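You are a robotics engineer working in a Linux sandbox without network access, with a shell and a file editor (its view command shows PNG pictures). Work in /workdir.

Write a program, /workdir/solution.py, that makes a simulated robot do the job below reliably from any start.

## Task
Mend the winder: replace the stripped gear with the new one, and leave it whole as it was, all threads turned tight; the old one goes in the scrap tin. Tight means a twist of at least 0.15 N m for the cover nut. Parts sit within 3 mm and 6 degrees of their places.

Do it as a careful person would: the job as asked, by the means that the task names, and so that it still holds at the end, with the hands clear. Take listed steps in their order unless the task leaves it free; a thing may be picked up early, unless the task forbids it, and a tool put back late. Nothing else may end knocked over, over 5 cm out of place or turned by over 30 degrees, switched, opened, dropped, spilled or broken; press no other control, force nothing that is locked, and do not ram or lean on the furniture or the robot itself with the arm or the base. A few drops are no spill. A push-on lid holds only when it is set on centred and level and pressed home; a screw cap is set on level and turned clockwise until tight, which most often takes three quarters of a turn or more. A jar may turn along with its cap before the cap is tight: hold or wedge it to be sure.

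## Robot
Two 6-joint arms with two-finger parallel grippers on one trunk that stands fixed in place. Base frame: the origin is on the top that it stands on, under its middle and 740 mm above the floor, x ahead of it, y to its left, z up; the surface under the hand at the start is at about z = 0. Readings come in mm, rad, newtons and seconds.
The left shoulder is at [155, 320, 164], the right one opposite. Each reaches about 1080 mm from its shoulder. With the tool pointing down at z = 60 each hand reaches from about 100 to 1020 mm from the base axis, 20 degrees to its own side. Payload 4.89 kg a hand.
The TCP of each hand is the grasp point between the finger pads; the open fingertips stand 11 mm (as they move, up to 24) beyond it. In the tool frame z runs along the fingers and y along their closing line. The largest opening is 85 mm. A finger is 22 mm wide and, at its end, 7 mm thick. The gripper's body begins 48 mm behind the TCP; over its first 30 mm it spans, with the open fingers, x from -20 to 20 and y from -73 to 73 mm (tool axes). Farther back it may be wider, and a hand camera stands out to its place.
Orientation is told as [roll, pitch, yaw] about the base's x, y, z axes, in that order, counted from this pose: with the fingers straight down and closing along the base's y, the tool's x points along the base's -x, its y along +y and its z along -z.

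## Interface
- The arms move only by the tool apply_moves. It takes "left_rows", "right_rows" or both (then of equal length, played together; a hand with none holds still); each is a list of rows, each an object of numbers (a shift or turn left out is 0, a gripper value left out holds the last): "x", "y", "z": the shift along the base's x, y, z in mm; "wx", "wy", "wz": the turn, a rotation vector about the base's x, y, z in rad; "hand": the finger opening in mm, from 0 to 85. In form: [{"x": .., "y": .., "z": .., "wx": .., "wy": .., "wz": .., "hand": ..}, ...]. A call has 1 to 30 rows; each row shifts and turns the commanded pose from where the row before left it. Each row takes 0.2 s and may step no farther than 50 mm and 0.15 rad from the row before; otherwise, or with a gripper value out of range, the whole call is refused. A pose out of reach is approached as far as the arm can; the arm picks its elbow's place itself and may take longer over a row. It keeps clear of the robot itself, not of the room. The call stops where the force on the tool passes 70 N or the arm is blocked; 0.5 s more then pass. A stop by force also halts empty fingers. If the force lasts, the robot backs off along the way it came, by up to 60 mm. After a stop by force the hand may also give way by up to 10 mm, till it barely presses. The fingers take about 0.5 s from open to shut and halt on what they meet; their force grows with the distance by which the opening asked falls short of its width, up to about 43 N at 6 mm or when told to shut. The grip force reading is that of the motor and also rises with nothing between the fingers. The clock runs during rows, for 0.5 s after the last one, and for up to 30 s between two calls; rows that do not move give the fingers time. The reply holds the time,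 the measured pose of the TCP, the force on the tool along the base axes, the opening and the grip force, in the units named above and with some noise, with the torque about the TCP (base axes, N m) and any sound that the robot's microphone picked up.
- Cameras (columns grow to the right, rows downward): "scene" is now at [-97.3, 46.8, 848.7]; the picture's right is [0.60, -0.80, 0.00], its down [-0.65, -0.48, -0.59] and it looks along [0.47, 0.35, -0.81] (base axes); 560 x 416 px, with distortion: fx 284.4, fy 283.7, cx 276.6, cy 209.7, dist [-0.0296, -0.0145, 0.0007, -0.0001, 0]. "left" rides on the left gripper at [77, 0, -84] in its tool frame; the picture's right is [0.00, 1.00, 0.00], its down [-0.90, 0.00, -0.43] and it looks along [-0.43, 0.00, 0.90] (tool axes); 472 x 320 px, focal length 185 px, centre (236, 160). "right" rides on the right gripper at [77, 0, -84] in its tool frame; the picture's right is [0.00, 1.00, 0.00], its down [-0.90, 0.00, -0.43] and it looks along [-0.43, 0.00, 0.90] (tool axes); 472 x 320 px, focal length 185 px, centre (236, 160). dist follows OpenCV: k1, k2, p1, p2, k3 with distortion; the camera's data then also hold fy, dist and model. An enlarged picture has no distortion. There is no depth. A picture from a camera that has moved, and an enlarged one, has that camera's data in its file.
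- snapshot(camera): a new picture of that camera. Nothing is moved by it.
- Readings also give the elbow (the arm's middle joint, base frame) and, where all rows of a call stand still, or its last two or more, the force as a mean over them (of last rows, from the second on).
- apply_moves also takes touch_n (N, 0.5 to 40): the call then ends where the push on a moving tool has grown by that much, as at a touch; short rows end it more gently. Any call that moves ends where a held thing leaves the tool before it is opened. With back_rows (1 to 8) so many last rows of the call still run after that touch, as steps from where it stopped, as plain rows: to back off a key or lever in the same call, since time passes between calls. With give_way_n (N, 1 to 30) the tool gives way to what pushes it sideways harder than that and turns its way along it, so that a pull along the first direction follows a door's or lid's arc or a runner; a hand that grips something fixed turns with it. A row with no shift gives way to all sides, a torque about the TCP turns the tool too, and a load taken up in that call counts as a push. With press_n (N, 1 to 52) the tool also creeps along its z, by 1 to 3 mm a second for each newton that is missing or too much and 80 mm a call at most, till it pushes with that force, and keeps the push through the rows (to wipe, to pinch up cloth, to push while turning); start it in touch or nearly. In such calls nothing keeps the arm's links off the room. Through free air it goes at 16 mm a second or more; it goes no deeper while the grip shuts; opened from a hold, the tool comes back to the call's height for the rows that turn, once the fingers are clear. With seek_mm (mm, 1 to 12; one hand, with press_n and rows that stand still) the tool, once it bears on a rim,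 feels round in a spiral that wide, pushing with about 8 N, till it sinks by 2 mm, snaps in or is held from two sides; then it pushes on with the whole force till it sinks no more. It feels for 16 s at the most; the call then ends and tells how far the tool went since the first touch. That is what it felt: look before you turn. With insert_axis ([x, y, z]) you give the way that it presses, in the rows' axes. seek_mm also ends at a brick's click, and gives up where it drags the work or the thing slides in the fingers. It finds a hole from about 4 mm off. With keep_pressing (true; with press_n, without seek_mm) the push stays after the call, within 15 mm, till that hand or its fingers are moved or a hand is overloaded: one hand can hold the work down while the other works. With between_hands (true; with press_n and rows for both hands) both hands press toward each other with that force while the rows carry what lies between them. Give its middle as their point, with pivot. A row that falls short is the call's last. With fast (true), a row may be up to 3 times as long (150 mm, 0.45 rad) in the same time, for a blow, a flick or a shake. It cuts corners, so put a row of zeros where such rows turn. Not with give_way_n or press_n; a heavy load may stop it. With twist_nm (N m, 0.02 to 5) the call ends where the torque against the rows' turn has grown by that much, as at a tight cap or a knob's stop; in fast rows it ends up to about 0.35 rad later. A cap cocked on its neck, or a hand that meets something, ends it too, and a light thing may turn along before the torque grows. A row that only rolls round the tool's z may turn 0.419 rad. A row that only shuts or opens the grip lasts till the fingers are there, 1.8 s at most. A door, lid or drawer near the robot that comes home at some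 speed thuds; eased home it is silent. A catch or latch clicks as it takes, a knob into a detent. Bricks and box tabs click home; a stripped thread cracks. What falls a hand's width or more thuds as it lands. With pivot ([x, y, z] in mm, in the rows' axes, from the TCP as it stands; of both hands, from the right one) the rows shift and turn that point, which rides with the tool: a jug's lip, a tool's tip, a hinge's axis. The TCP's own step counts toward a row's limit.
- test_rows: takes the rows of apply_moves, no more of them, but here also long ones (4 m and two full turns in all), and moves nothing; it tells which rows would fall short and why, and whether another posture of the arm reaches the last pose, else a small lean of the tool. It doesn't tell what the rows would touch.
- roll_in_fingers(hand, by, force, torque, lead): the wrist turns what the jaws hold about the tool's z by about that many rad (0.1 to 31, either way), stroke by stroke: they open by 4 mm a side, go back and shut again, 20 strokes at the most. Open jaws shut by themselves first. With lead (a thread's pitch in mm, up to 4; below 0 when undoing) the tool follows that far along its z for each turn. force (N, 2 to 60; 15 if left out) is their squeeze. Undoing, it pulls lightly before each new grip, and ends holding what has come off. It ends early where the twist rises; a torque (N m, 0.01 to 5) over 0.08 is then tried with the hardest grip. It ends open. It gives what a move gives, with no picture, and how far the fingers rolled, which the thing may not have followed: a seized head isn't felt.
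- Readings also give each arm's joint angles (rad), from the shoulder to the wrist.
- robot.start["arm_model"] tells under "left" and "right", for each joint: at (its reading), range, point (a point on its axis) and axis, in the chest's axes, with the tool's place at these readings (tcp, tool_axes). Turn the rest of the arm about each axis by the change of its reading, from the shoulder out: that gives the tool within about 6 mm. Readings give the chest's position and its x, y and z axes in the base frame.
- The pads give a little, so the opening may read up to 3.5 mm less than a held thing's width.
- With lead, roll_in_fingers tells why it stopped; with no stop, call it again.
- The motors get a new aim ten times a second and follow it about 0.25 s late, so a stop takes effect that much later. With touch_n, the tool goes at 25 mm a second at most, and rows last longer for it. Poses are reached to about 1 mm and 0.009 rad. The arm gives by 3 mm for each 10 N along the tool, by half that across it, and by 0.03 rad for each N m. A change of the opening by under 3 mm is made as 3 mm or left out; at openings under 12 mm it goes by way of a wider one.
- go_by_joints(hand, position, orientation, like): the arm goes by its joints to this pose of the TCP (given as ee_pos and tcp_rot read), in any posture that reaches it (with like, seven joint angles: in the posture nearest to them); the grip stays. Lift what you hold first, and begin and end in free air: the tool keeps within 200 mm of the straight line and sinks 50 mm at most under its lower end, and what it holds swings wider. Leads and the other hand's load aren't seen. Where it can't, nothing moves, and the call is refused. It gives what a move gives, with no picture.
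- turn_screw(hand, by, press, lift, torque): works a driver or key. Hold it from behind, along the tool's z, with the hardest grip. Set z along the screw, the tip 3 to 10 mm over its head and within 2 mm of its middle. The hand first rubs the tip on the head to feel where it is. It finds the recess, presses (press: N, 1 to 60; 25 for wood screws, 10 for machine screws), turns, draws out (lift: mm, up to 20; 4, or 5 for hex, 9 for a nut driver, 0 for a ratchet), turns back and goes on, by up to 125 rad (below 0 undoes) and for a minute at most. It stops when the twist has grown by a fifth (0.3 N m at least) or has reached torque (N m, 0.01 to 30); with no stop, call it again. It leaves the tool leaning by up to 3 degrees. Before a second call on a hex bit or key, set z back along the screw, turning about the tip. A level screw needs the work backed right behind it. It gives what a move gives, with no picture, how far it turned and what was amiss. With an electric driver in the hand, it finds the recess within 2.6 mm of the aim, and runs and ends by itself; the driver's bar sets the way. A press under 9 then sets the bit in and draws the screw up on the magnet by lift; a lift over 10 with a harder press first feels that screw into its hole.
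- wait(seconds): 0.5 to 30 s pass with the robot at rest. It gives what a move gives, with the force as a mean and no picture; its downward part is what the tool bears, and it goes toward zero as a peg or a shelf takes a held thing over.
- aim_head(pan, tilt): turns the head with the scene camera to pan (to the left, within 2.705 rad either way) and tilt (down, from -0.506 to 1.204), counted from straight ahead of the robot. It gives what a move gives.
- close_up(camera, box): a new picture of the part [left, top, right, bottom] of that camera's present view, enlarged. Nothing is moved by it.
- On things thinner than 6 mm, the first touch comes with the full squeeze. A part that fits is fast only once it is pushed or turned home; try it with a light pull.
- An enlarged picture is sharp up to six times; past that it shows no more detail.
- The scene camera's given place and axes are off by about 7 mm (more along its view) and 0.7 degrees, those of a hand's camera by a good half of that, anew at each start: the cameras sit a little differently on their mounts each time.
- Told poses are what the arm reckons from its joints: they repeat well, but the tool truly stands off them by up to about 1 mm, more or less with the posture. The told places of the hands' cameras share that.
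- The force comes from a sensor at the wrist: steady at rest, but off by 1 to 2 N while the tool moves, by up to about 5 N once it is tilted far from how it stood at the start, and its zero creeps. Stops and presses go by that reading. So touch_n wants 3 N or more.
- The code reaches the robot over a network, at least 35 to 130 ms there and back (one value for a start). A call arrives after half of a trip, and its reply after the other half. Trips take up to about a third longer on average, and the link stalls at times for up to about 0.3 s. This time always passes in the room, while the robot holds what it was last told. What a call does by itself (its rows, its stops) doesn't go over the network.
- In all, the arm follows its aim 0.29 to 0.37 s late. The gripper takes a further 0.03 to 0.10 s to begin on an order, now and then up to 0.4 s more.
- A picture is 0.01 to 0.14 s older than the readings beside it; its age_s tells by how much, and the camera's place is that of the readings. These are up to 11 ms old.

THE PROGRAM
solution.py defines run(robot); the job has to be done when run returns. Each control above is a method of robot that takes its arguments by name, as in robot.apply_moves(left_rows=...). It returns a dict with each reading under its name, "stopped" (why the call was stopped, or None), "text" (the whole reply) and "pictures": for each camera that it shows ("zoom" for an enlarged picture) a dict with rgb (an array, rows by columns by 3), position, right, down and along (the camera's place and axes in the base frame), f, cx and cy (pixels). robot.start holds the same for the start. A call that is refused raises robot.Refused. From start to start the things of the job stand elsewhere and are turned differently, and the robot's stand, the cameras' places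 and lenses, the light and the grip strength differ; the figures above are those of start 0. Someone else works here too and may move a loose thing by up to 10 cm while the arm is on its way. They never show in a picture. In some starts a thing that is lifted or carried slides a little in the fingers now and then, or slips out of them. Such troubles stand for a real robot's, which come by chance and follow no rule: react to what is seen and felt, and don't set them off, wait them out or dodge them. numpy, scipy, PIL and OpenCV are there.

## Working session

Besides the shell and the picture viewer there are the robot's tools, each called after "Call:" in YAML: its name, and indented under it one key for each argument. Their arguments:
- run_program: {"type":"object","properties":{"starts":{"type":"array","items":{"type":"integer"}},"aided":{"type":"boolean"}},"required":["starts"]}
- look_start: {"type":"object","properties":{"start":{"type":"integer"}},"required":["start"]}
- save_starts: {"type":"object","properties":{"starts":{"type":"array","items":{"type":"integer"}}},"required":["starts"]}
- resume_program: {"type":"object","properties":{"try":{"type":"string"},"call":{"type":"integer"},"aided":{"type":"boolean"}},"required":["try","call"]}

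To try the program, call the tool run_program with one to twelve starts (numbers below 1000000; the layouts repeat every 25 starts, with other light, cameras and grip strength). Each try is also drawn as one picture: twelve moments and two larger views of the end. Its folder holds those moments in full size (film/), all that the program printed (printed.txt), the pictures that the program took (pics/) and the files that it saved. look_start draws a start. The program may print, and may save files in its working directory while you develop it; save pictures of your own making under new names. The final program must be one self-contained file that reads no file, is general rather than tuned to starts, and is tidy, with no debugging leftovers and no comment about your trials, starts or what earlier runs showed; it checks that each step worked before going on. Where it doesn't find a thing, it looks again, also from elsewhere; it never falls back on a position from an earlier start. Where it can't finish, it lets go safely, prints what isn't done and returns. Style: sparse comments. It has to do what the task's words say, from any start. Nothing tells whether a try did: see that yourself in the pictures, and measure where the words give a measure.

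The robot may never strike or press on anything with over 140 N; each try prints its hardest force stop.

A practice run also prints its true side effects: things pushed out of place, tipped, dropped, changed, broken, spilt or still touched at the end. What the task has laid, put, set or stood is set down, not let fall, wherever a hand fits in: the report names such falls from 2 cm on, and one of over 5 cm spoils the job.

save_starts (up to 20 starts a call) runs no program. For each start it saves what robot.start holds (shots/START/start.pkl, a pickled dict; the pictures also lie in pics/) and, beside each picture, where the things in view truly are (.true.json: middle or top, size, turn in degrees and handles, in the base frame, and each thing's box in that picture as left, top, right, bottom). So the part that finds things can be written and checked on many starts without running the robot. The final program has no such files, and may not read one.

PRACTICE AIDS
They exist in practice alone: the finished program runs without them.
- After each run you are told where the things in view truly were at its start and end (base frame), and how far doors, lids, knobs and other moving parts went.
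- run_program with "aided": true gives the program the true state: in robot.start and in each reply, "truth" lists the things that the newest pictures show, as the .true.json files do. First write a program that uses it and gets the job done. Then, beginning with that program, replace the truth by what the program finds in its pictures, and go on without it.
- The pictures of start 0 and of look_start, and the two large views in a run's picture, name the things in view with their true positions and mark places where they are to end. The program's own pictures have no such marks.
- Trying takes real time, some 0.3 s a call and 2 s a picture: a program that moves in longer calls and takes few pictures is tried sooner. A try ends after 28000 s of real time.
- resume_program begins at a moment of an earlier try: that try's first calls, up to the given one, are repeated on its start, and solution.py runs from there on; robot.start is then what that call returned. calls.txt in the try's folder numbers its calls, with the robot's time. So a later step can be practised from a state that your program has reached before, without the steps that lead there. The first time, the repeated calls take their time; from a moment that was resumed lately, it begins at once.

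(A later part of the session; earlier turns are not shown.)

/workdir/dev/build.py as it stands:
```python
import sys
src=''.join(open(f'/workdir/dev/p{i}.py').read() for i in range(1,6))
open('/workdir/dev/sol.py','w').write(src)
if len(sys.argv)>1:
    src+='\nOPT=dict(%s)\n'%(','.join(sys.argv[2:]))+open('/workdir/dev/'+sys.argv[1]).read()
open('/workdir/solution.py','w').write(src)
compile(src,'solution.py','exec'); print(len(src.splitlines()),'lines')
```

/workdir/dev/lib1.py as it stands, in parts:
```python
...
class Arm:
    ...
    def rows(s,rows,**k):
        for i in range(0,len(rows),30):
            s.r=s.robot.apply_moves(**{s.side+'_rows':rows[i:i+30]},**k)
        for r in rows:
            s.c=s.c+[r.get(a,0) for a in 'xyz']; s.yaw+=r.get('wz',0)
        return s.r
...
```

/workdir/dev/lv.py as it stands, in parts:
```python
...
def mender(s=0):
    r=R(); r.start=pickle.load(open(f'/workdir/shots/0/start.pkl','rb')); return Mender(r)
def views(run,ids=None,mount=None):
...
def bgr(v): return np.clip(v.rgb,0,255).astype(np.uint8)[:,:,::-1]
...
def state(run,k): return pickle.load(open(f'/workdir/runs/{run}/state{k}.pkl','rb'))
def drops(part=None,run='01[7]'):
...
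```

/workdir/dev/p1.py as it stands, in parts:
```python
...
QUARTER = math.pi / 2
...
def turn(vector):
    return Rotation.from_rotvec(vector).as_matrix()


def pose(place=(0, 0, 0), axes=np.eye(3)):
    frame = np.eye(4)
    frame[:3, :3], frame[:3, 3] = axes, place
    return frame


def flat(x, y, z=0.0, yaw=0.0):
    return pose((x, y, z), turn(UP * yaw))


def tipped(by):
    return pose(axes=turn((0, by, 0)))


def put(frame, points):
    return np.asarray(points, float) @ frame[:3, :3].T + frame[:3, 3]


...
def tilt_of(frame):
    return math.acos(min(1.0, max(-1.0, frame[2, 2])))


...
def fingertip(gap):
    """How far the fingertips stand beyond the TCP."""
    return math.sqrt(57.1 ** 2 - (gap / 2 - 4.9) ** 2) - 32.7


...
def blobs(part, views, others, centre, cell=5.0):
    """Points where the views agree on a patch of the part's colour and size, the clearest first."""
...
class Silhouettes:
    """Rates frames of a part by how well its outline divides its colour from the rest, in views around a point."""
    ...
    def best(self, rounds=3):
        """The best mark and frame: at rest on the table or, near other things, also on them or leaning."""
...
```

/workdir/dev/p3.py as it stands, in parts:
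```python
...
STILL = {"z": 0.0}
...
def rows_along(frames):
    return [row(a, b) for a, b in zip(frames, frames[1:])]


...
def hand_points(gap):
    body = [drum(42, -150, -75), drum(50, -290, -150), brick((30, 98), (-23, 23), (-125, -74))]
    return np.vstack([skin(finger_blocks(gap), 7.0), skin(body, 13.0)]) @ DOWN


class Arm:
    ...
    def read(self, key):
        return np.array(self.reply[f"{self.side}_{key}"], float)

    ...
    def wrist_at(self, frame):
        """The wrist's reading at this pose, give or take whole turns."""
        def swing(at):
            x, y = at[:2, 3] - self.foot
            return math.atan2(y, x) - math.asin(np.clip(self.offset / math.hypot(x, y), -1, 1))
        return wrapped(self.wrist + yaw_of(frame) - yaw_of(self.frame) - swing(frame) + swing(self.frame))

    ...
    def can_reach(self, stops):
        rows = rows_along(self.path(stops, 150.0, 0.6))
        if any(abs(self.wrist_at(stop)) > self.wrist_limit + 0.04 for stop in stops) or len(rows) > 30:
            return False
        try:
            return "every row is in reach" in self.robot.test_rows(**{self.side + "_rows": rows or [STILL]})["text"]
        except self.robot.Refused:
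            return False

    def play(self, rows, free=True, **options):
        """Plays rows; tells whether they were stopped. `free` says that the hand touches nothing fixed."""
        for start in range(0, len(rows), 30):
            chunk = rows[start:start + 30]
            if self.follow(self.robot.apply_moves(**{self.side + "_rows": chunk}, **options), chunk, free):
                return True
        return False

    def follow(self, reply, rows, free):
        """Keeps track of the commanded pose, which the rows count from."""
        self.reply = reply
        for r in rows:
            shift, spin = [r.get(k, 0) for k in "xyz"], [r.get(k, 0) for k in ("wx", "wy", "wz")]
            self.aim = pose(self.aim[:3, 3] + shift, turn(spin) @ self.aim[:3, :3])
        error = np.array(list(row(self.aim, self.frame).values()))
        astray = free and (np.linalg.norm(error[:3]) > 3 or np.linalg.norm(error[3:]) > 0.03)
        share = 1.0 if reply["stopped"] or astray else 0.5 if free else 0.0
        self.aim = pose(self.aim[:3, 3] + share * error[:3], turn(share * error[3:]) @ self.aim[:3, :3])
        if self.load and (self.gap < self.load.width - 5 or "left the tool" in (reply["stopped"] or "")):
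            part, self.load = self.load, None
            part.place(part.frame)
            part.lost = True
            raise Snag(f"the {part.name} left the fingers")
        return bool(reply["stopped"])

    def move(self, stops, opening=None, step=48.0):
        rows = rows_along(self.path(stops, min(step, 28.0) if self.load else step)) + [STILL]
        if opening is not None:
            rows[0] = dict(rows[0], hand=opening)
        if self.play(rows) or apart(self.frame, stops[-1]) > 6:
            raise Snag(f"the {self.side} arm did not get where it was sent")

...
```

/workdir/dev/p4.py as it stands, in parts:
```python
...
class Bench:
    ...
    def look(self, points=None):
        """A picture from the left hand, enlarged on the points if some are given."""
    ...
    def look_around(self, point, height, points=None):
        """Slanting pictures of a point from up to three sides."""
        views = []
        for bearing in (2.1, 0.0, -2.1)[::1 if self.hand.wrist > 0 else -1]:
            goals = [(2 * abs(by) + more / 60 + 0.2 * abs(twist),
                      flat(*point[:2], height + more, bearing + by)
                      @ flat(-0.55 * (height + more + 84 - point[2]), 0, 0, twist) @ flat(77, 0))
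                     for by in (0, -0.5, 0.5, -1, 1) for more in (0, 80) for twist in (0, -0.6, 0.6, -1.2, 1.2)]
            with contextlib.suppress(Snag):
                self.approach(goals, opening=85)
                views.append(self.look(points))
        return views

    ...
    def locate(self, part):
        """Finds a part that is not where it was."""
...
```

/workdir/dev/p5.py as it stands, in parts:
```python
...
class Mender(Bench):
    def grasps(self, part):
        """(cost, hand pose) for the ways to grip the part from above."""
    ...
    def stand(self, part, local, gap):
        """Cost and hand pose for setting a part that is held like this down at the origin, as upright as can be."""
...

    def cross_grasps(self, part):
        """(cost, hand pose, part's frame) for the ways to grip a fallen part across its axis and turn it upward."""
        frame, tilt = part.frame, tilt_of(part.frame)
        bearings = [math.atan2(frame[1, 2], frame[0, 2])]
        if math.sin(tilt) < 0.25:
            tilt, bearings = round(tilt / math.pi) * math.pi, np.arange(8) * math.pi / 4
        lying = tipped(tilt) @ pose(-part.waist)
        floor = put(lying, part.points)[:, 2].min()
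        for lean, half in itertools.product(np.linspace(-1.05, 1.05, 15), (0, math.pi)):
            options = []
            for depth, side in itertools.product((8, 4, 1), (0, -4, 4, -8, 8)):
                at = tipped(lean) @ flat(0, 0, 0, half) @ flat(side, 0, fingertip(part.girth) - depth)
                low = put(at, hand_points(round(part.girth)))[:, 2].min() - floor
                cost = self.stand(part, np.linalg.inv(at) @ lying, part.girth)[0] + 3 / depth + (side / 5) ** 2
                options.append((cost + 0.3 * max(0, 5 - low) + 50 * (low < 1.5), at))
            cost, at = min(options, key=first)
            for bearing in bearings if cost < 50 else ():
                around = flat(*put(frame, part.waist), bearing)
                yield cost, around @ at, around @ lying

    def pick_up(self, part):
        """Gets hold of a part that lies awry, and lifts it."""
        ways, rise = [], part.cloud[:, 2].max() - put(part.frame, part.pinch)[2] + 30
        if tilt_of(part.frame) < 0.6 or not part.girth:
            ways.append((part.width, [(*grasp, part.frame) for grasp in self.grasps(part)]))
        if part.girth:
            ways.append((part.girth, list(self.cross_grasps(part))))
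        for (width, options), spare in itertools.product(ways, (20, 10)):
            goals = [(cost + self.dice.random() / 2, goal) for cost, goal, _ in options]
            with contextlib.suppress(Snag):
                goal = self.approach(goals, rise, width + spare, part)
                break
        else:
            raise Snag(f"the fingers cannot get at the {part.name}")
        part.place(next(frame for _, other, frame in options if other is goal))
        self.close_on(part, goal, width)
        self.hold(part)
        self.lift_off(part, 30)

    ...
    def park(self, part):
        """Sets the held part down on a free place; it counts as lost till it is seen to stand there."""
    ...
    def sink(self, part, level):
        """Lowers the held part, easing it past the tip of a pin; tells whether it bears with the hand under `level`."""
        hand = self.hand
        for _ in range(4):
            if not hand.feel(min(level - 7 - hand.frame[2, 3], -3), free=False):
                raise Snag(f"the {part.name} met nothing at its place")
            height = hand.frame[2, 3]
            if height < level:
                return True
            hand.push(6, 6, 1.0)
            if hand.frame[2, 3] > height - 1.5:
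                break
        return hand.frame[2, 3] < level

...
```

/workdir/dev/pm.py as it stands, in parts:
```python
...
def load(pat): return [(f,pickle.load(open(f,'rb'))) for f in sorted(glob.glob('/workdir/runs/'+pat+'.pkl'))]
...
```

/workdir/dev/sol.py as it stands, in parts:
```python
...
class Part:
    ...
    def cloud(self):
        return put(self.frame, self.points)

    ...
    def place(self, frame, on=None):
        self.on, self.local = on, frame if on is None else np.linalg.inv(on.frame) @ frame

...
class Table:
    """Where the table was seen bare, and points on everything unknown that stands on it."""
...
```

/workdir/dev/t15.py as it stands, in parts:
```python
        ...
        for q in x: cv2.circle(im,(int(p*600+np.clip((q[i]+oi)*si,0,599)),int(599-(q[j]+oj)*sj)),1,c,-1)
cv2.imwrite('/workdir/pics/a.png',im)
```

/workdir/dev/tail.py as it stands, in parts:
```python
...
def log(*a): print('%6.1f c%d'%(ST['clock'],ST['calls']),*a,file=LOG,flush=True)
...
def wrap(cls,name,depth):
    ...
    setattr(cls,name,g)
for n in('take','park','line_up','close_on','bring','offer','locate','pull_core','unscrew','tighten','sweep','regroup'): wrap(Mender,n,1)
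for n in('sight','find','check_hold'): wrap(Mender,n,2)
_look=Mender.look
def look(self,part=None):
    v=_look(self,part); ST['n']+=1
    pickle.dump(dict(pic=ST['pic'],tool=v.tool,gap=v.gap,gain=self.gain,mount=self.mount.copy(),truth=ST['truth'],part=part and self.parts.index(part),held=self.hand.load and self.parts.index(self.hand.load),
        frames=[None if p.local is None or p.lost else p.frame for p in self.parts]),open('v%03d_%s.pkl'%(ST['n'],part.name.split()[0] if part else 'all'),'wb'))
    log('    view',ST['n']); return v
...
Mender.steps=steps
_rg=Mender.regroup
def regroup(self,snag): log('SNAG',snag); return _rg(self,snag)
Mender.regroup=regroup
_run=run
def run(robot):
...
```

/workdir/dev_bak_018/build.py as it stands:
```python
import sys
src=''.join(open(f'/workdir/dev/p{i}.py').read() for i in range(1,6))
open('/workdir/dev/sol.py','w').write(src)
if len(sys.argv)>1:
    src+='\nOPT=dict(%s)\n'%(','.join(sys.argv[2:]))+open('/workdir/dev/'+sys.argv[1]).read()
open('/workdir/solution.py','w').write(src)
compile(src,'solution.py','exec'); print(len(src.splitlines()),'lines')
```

```bash
cd /workdir && sed -i 's/min(level - 7 - hand.frame\[2, 3\], -3)/min(level - 9 - hand.frame[2, 3], -3)/' dev/p5.py && python3 dev/build.py && cat > dev/t19.py <<'EOF'
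from lv import *
OFF={3:(0,0,11),4:(0,17.4,11.5),5:(0,0,10),6:(0,0,10),7:(0,0,39)}
class Fake:
    class Refused(Exception): pass
    def __init__(s):
        s.start=pickle.load(open('/workdir/shots/0/start.pkl','rb')); s.r=dict(s.start); s.w=30; s.n=0
    def test_rows(s,**k): return {'text':'every row is in reach'}
    def apply_moves(s,left_rows=None,**k):
        r=dict(s.r); arm=s.m.hand; f=arm.frame
        for q in left_rows:
            f=pose(f[:3,3]+[q.get(a,0) for a in 'xyz'],turn([q.get(a,0) for a in('wx','wy','wz')])@f[:3,:3])
            if 'hand' in q: r['left_finger_gap']=q['hand'] or s.w
        j=list(r['left_joint angles']); j[-1]=arm.wrist_at(f); r['left_joint angles']=j
        r['left_ee_pos']=f[:3,3]; r['left_tcp_rot']=Rotation.from_matrix(f[:3,:3]).as_euler('xyz'); r['text']=''
        r['stopped']='touch' if k.get('touch_n') and arm.load and left_rows[0]['z']<0 else None
        s.r=r; return r
st=state('016_start25',3)
for d in drops(eval(sys.argv[1])):
    c=np.array(d['true']['centre'],float)
    if c[2]<0 or len(d['zoom'])<3: continue
    r=Fake(); m=r.m=Mender(r); p=m.parts[d['part']]; m.table=Table.__new__(Table); m.table.__dict__=dict(st['table']); m.table.points=m.table.points[:1]+500
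    for q,f in zip(m.parts,d['frames']): q.local=f
    p.place(flat(*d['last'])); p.lost=True; m.hand.move([flat(300,100,300)])
    def around(point,height,points=None):
        if points is None: return d['wide'][:3]
        return d['zoom'][:3]
    m.look_around=around; m.sight=lambda *a:False; m.check_hold=lambda *a:False
    t0=time.time()
    try:
        m.locate(p); out='err %s t%.0f/%d awry %d'%((put(p.frame,OFF[d['part']])-c).round(1),np.degrees(tilt_of(p.frame)),d['true']['tilt'],p.awry); t1=time.time()
        if p.awry:
            r.w=p.width if tilt_of(p.frame)<.6 else p.girth
            m.pick_up(p); a=m.hand.frame; out+=' pick lean %.0f'%np.degrees(tilt_of(a)); loc=p.local
            at=m.stand(p,loc,r.w); m.park(p); out+=' place lean %.0f tilt %.0f grip %s'%(np.degrees(tilt_of(at[1])),np.degrees(tilt_of(at[1]@loc)),put(loc,getattr(p,'waist',p.pinch)).round(1))
    except Snag as s: out='SNAG %s'%s; t1=time.time()
    print(d['tag'],out,'%.0fs %.0fs'%(t1-t0,time.time()-t1),flush=True)
EOF
cd dev; (timeout 560 python3 t19.py "(5,6)" > /tmp/a.txt 2>&1 &) ; timeout 560 python3 t19.py "(3,4,7)" 2>&1 | tail -40; cat /tmp/a.txt | tail -30
```

```text
1537 lines
50:3 err [ 0.2  0.  -0.1] t1/1 awry 1 pick lean 1 place lean 0 tilt 0 grip [ -0.   -0.  -30.2] 7s 0s
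50:7 err [ 0.3 -1.1 -0.8] t127/127 awry 1 pick lean 17 place lean 9 tilt 101 grip [  0.   -0.  -15.2] 3s 0s
51:3 err [ 0.4 -0.4 -0. ] t1/0 awry 1 pick lean 1 place lean 0 tilt 0 grip [  0.   -0.  -30.2] 7s 0s
51:4 err [ 0.2  0.2 -0.6] t21/21 awry 1 pick lean 5 place lean 26 tilt 0 grip [  5.3   0.  -27.1] 4s 0s
51:7 err [0.3 0.5 0.2] t1/0 awry 1 pick lean 8 place lean 9 tilt 0 grip [  2.4   0.  -12.4] 2s 0s
53:3 err [ 1.1 -0.1 -0.3] t1/1 awry 1 pick lean 1 place lean 0 tilt 0 grip [ -0.    0.  -30.2] 6s 0s
53:7 err [ 1.  -0.4  0.2] t101/100 awry 1 pick lean 52 place lean 49 tilt 0 grip [ -0.   -0.  -15.2] 3s 0s
55:3 err [ 1.3 -0.6  0.3] t13/14 awry 1 pick lean 9 place lean 17 tilt 0 grip [ -6.4  -0.  -31.9] 6s 0s
55:4 err [ 0.5 -0.9  0.1] t24/24 awry 1 pick lean 2 place lean 26 tilt 0 grip [  5.3   0.  -27.1] 5s 0s
55:7 err [ 1.8 -0.1  0.2] t101/100 awry 1 pick lean 43 place lean 58 tilt 0 grip [  0.   -0.  -15.2] 1s 1s
56:7 err [0.1 0.9 0.2] t101/101 awry 1 pick lean 43 place lean 58 tilt 0 grip [  0.    0.  -15.2] 1s 0s
58:3 err [-0.4 -0.3 -0.3] t1/0 awry 1 pick lean 8 place lean 9 tilt 0 grip [  5.1   0.  -31.2] 9s 1s
58:7 err [ 0.3 -1.5 -1.1] t101/101 awry 1 pick lean 52 place lean 49 tilt 0 grip [ -0.    0.  -15.2] 3s 0s
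61:3 err [-0.2  0.1 -0.1] t22/23 awry 1 pick lean 4 place lean 26 tilt 0 grip [ -7.9  -0.  -32.4] 6s 0s
61:4 err [ 0.1 -0.1 -0.7] t23/23 awry 1 pick lean 2 place lean 26 tilt 0 grip [  5.3   0.  -27.1] 3s 0s
61:7 err [-0.7  0.7  0.2] t101/100 awry 1 pick lean 43 place lean 58 tilt 0 grip [ -0.    0.  -15.2] 2s 1s
62:3 err [1.1 0.1 0. ] t5/5 awry 1 pick lean 5 place lean 0 tilt 0 grip [ -0.   -0.  -30.2] 7s 0s
65:7 err [-0.1 -1.   0.2] t101/101 awry 1 pick lean 52 place lean 49 tilt 0 grip [ -0.   -0.  -15.2] 1s 0s
66:3 err [ 0.2 -0.1  0.1] t16/17 awry 1 pick lean 10 place lean 17 tilt 0 grip [ -6.4   0.  -31.9] 9s 0s
66:4 err [ 0.3  0.6 -0.5] t21/21 awry 1 pick lean 4 place lean 26 tilt 0 grip [  5.3   0.  -27.1] 3s 0s
66:7 err [ 0.7 -0.5 -0.6] t23/23 awry 1 pick lean 13 place lean 26 tilt 0 grip [ -0.1  -0.  -15.1] 3s 0s
68:3 SNAG the new gear was not found 43s 0s
68:4 err [1.3 1.2 0.5] t27/26 awry 1 pick lean 1 place lean 26 tilt 0 grip [  5.3   0.  -27.1] 4s 0s
68:7 err [-1.1  0.2  0. ] t0/0 awry 0 2s 0s
70:7 err [-0.1  0.5  0.1] t125/126 awry 1 pick lean 0 place lean 25 tilt 101 grip [ -0.   -0.  -15.2] 3s 0s
50:5 err [ 0.7  0.2 -0. ] t180/180 awry 1 pick lean 60 place lean 30 tilt 90 grip [  8.   -0.  -22.8] 8s 0s
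50:6 SNAG the nut was not found 34s 0s
51:5 err [ 0.1 -0.5  0. ] t0/0 awry 0 8s 0s
51:6 err [ 0.3 -1.   0.5] t90/90 awry 1 pick lean 34 place lean 56 tilt 0 grip [  0.   -0.  -19.8] 6s 0s
53:5 err [0.9 0.8 0. ] t180/180 awry 1 pick lean 60 place lean 30 tilt 90 grip [  8.    0.  -22.8] 7s 1s
53:6 err [0.6 0.7 0.5] t0/1 awry 1 pick lean 0 place lean 0 tilt 0 grip [  0.   -0.  -15.3] 7s 0s
55:5 err [ 0.9 -0.1  0.5] t90/90 awry 1 pick lean 52 place lean 38 tilt 0 grip [  0.    0.  -19.8] 6s 0s
55:6 err [ 0.8 -0.4  0. ] t180/180 awry 1 pick lean 60 place lean 30 tilt 90 grip [  8.    0.  -22.8] 7s 0s
56:5 err [0.9 2.2 0. ] t180/180 awry 1 pick lean 60 place lean 30 tilt 90 grip [  8.   -0.  -22.8] 8s 1s
61:5 SNAG the fingers cannot get at the nut 6s 0s
61:6 err [-0.8 -0.3  0.5] t90/90 awry 1 pick lean 9 place lean 32 tilt 50 grip [  0.   -0.  -19.8] 6s 0s
62:5 err [0.6 0.2 0.4] t50/53 awry 1 pick lean 0 place lean 50 tilt 0 grip [  4.   -0.  -19.8] 9s 0s
62:6 err [1.1 0.9 0.6] t0/1 awry 1 pick lean 0 place lean 0 tilt 0 grip [ -0.    0.  -15.3] 7s 0s
65:5 err [-0.4 -0.5 -0.8] t90/90 awry 1 pick lean 0 place lean 40 tilt 50 grip [  0.    0.  -19.8] 8s 0s
66:5 err [0.2 0.5 0. ] t180/180 awry 1 pick lean 60 place lean 30 tilt 90 grip [  8.   -0.  -22.8] 9s 1s
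68:5 err [0.6 1.8 0.5] t90/90 awry 1 pick lean 52 place lean 38 tilt 0 grip [  0.   -0.  -19.8] 7s 0s
```

```bash
cd /workdir/dev && cat > t20.py <<'EOF'
from lv import *
m=mender(); ims=[]
for d in drops((3,5,6)):
    if d['tag'] not in ('68:3','50:6','61:5'): continue
    p=m.parts[d['part']]; c=np.array(d['true']['centre'],float)
    oth=[put(f,b) for i,f in enumerate(d['frames']) if f is not None and i!=d['part'] for b in m.parts[i].form.blocks]
    print(d['tag'],put(np.linalg.inv(d['frames'][0]),c).round(0),d['true']['tilt'])
    for pt in blobs(p,d['wide'][:3],oth,d['last']):
        mk,f=Silhouettes(p,d['wide'][:3],oth,pt).best(2); print('   ',(pt-c).round(0),'%.2f'%mk,(put(f,p.middle)-c).round(0))
    mk,f=Silhouettes(p,d['zoom'][:3],oth,c).best(); print('  zoom %.2f'%mk,np.degrees(tilt_of(f)))
    ims.append(np.hstack([cv2.resize(bgr(v),(354,240)) for v in d['wide'][:1]+d['zoom'][:3]]))
cv2.imwrite('/workdir/pics/a.png',np.vstack(ims))
EOF
python3 t20.py
```

```text
50:6 [-131.   86.   13.] 90
    [-144. -298.   -3.] 0.32 [-145. -297.   -1.]
    [-4.  2. -3.] 0.38 [ 0.  0. -1.]
    [26. -3. 81.] 0.14 [40. -4.  0.]
    [-129. -253.   45.] 0.00 [-127. -255.   -1.]
    [-149. -358.   21.] 0.28 [-159. -384.   -1.]
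    [-159. -383.    9.] 0.29 [-159. -388.    0.]
    [ 116. -213.    9.] 0.25 [ 113. -204.   12.]
    [-139. -333.   33.] 0.05 [-136. -327.    0.]
    [-214. -318.   21.] 0.34 [-225. -334.   -1.]
    [-124. -228.   81.] 0.00 [-124. -228.   -3.]
  zoom 0.41 89.99999999999999
61:5 [95. 58. 13.] 90
    [-143.  -57.   57.] 0.69 [-152.  -59.   44.]
    [ 2. -2. -3.] 0.58 [0. 0. 0.]
    [-93. 483.  57.] 0.00 [-93. 483.  -3.]
    [-433.   53.    9.] 0.12 [-453.   63.    0.]
    [-83. 458.  69.] 0.00 [-83. 458.  -3.]
    [122.   3.  21.] 0.33 [123.   6.   0.]
    [-128. -177.    9.] 0.28 [-124. -172.   11.]
    [-73. 423.  69.] 0.00 [-73. 423.  -3.]
    [ 22. 258.   9.] 0.37 [ 23. 260.   1.]
    [-188.  138.   81.] 0.00 [-188.  138.   -3.]
  zoom 0.64 89.99999999999999
68:3 [-80. 132.  15.] 139
    [ 297. -180.   31.] 0.39 [ 343. -197.    1.]
    [ 332. -190.    7.] 0.38 [ 343. -198.    1.]
    [352.  15.  -5.] 0.43 [335.   9.  10.]
    [ 2. -0. 19.] 0.50 [1. 1. 1.]
    [312.   5.  31.] 0.44 [335.  10.  10.]
    [ 472. -275.   31.] 0.15 [ 481. -251.    1.]
    [ 532. -300.   -5.] 0.27 [ 543. -300.    1.]
    [ 262. -170.   55.] 0.10 [ 249. -181.   10.]
    [ 367. -200.   -5.] 0.38 [ 343. -197.    1.]
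    [332. -65.   7.] 0.37 [336. -40.   1.]
  zoom 0.56 139.22874421679
```

View /workdir/pics/a.png

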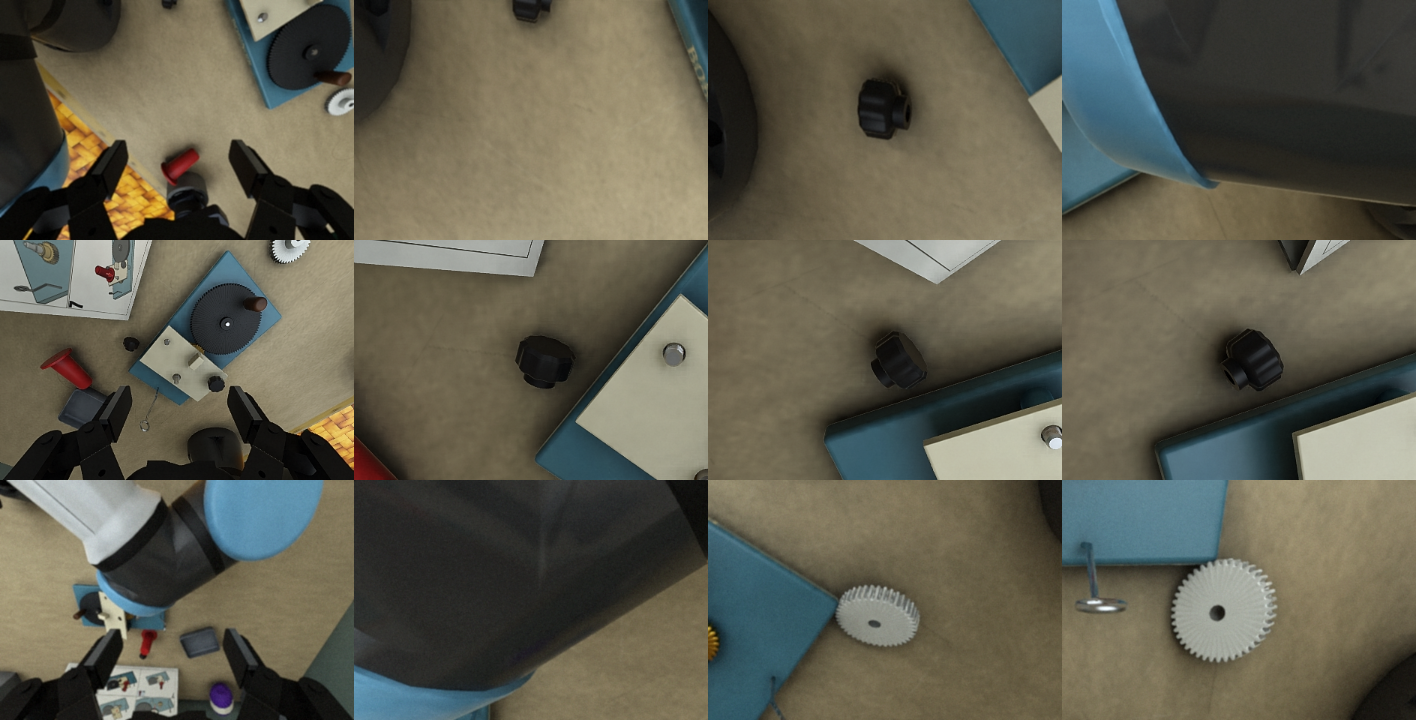

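```bash
cd /workdir && cat > dev/ed.py <<'EOF'
def sub(path, old, new, count=1):
    path='/workdir/dev/'+path
    s=open(path).read()
    assert s.count(old)>=1, (path, old[:60])
    open(path,'w').write(s.replace(old,new,count))
def block(path, a, b, new):
    path='/workdir/dev/'+path
    s=open(path).read(); i=s.index(a); j=s.index(b,i+1) if b else len(s)
    open(path,'w').write(s[:i]+new+s[j:])
EOF
cd dev && python3 - <<'EOF'
from ed import *
block('p5.py','    def cross_grasps(','        for (width, options), spare','''    def cross_grasps(self, part, centre, gap, heading):
        """(cost, hand pose, part's frame) for the ways to grip a fallen part across its axis or, by `heading`, along it."""
        frame, tilt = part.frame, tilt_of(part.frame)
        bearings, rolls = [math.atan2(frame[1, 2], frame[0, 2])], (0.0, -0.35, 0.35)
        if math.sin(tilt) < 0.25:
            tilt, bearings, rolls = round(tilt / math.pi) * math.pi, np.arange(8) * math.pi / 4, (0.0,)
        lying = tipped(tilt) @ pose(-centre)
        floor = put(lying, part.points)[:, 2].min()
        for roll, lean, half in itertools.product(rolls, np.linspace(-1.05, 1.05, 15), (0, math.pi)):
            spin, options = pose(axes=turn(lying[:3, 2] * roll)), []
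            for depth, side in itertools.product((8, 4, 1), (0, -4, 4, -8, 8)):
                at = flat(0, 0, 0, heading) @ tipped(lean) @ flat(0, 0, 0, half) @ flat(side, 0, fingertip(gap) - depth)
                low = put(spin @ at, hand_points(round(gap)))[:, 2].min() - floor
                cost = self.stand(part, np.linalg.inv(at) @ lying, gap)[0] + 3 / depth + (side / 5) ** 2 + 6 * abs(roll)
                options.append((cost + 0.3 * max(0, 5 - low) + 50 * (low < 1.5), at))
            cost, at = min(options, key=first)
            for bearing in bearings if cost < 50 else ():
                around = flat(*put(frame, centre), bearing) @ spin
                yield cost, around @ at, around @ lying

    def pick_up(self, part):
        """Gets hold of a part that lies awry, and lifts it."""
        ways, tilt = [], tilt_of(part.frame)
        rise = part.cloud[:, 2].max() - put(part.frame, part.pinch)[2] + 30
        if tilt < 0.6 or not part.girth:
            ways.append((part.width, [(*grasp, part.frame) for grasp in self.grasps(part)]))
        if part.girth:
            ways.append((part.girth, list(self.cross_grasps(part, part.waist, part.girth, 0.0))))
        if part.girth and part.height < 60 and abs(tilt - QUARTER) < 0.4:
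            ways.append((part.height, list(self.cross_grasps(part, part.middle, part.height, QUARTER))))
''')
sub('p3.py','self.gap < self.load.width - 5','self.gap < 7')
block('p4.py','        views = []\n        for bearing','            with contextlib','''        views = []
        for bearing in (2.1, 0.0, -2.1)[::1 if self.hand.wrist > 0 else -1]:
            goals = []
            for by, z in itertools.product(np.arange(-3, 4) * 0.45, (height, height + 80)):
                eye = flat(*point[:2], z, bearing + by) @ flat(-0.55 * (z + 84 - point[2]), 0)
                behind_shoulder = max(0.0, 270 - np.linalg.norm(eye[:2, 3] - self.hand.foot))
                cost = 2 * abs(by) + (z - height) / 60 + behind_shoulder / 25
                goals += [(cost + 0.2 * abs(twist), eye @ flat(0, 0, 0, twist) @ flat(77, 0)) for twist in np.arange(-2, 3) * 0.6]
''')
# dev tail
sub('tail.py','''def look(self,part=None):
    v=_look(self,part); ST['n']+=1
''','''def look(self,points=None):
    v=_look(self,points); ST['n']+=1
    part=None if points is None else next((p for p in self.parts if p.local is not None and len(p.points)==len(points) and np.allclose(p.cloud,points)),None)
''')
sub('tail.py',"if part else 'all'","if part else 'all' if points is None else 'spot'")
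sub('tail.py',"'sweep','regroup'): wrap(Mender,n,1)","'sweep','hunt','examine','pick_up','scan'): wrap(Mender,n,1)")
sub('tail.py','''_rg=Mender.regroup
def regroup(self,snag): log('SNAG',snag); return _rg(self,snag)
Mender.regroup=regroup
''','''import builtins
def print(*a,**k):
    if 'file' not in k and str(a[0]).startswith(('Setback','Stopped')): log('SNAG',*a)
    builtins.print(*a,**k)
_best=Silhouettes.best
def best(self,rounds=3):
    r=_best(self,rounds)
    if r[0]>.3 or rounds==3: log('      sil',rounds,'%.2f'%r[0],put(r[1],self.part.middle).round(0),'t%.0f'%np.degrees(tilt_of(r[1])),'n',len(self.patches))
    return r
Silhouettes.best=best
RNG=np.random.default_rng(); DROPS=dict(OPT.get('drop',{})); _move=Arm.move
def move(self,stops,opening=None,step=48.0):
    p=self.load
    if p and DROPS.get(p.name) and np.linalg.norm((stops[-1]-self.aim)[:2,3])>60 and RNG.random()<OPT.get('chance',1):
        DROPS[p.name]-=1; fr=self.path(stops,28.0); d=np.array([np.linalg.norm((f-fr[0])[:2,3]) for f in fr])
        k=int(np.argmax(d>RNG.uniform(0.02,OPT.get('far',.9))*d[-1])); rows=rows_along(fr[:k+2]); rows[k-1]['hand']=min(85,self.gap+25)
        log('DROP',p.name,(fr[k]@p.local)[:3,3].round(0)); self.play(rows+[STILL]); self.play([{'z':45.}]*2); self.play([{'hand':0}])
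    return _move(self,stops,opening,step)
Arm.move=move
''')
EOF
cd ..; python3 dev/build.py; cd dev; sed -i "s/r.w=p.width if tilt_of(p.frame)<.6 else p.girth/_c=m.close_on; m.close_on=lambda p,g,w:(setattr(r,'w',w),_c(p,g,w))/" t19.py; timeout 500 python3 t19.py "(5,)" | tail -9; cd ..;  python3 dev/build.py tail.py last=3 "drop={'core':1,'nut':1}"
```

```text
1542 lines
53:5 err [0.9 0.8 0. ] t180/180 awry 1 pick lean 60 place lean 30 tilt 90 grip [  8.    0.  -22.8] 6s 1s
55:5 err [ 0.9 -0.1  0.5] t90/90 awry 1 pick lean 52 place lean 38 tilt 0 grip [  0.    0.  -19.8] 4s 1s
56:5 err [0.9 2.2 0. ] t180/180 awry 1 pick lean 60 place lean 30 tilt 90 grip [  8.   -0.  -22.8] 7s 0s
61:5 err [ 0.1 -0.   0.5] t90/90 awry 1 pick lean 62 place lean 30 tilt 0 grip [  8.   -0.  -22.8] 5s 1s
62:5 err [0.6 0.2 0.4] t50/53 awry 1 pick lean 15 place lean 50 tilt 0 grip [  4.   -0.  -19.8] 8s 1s
65:5 err [-0.4 -0.5 -0.8] t90/90 awry 1 pick lean 0 place lean 40 tilt 50 grip [  0.    0.  -19.8] 8s 1s
66:5 err [0.2 0.5 0. ] t180/180 awry 1 pick lean 60 place lean 30 tilt 90 grip [  8.   -0.  -22.8] 8s 0s
68:5 err [0.6 1.8 0.5] t90/90 awry 1 pick lean 52 place lean 38 tilt 0 grip [  0.   -0.  -19.8] 6s 1s
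70:5 err [0.3 1.  0.5] t90/90 awry 1 pick lean 34 place lean 56 tilt 0 grip [  0.    0.  -19.8] 5s 1s
1642 lines
```

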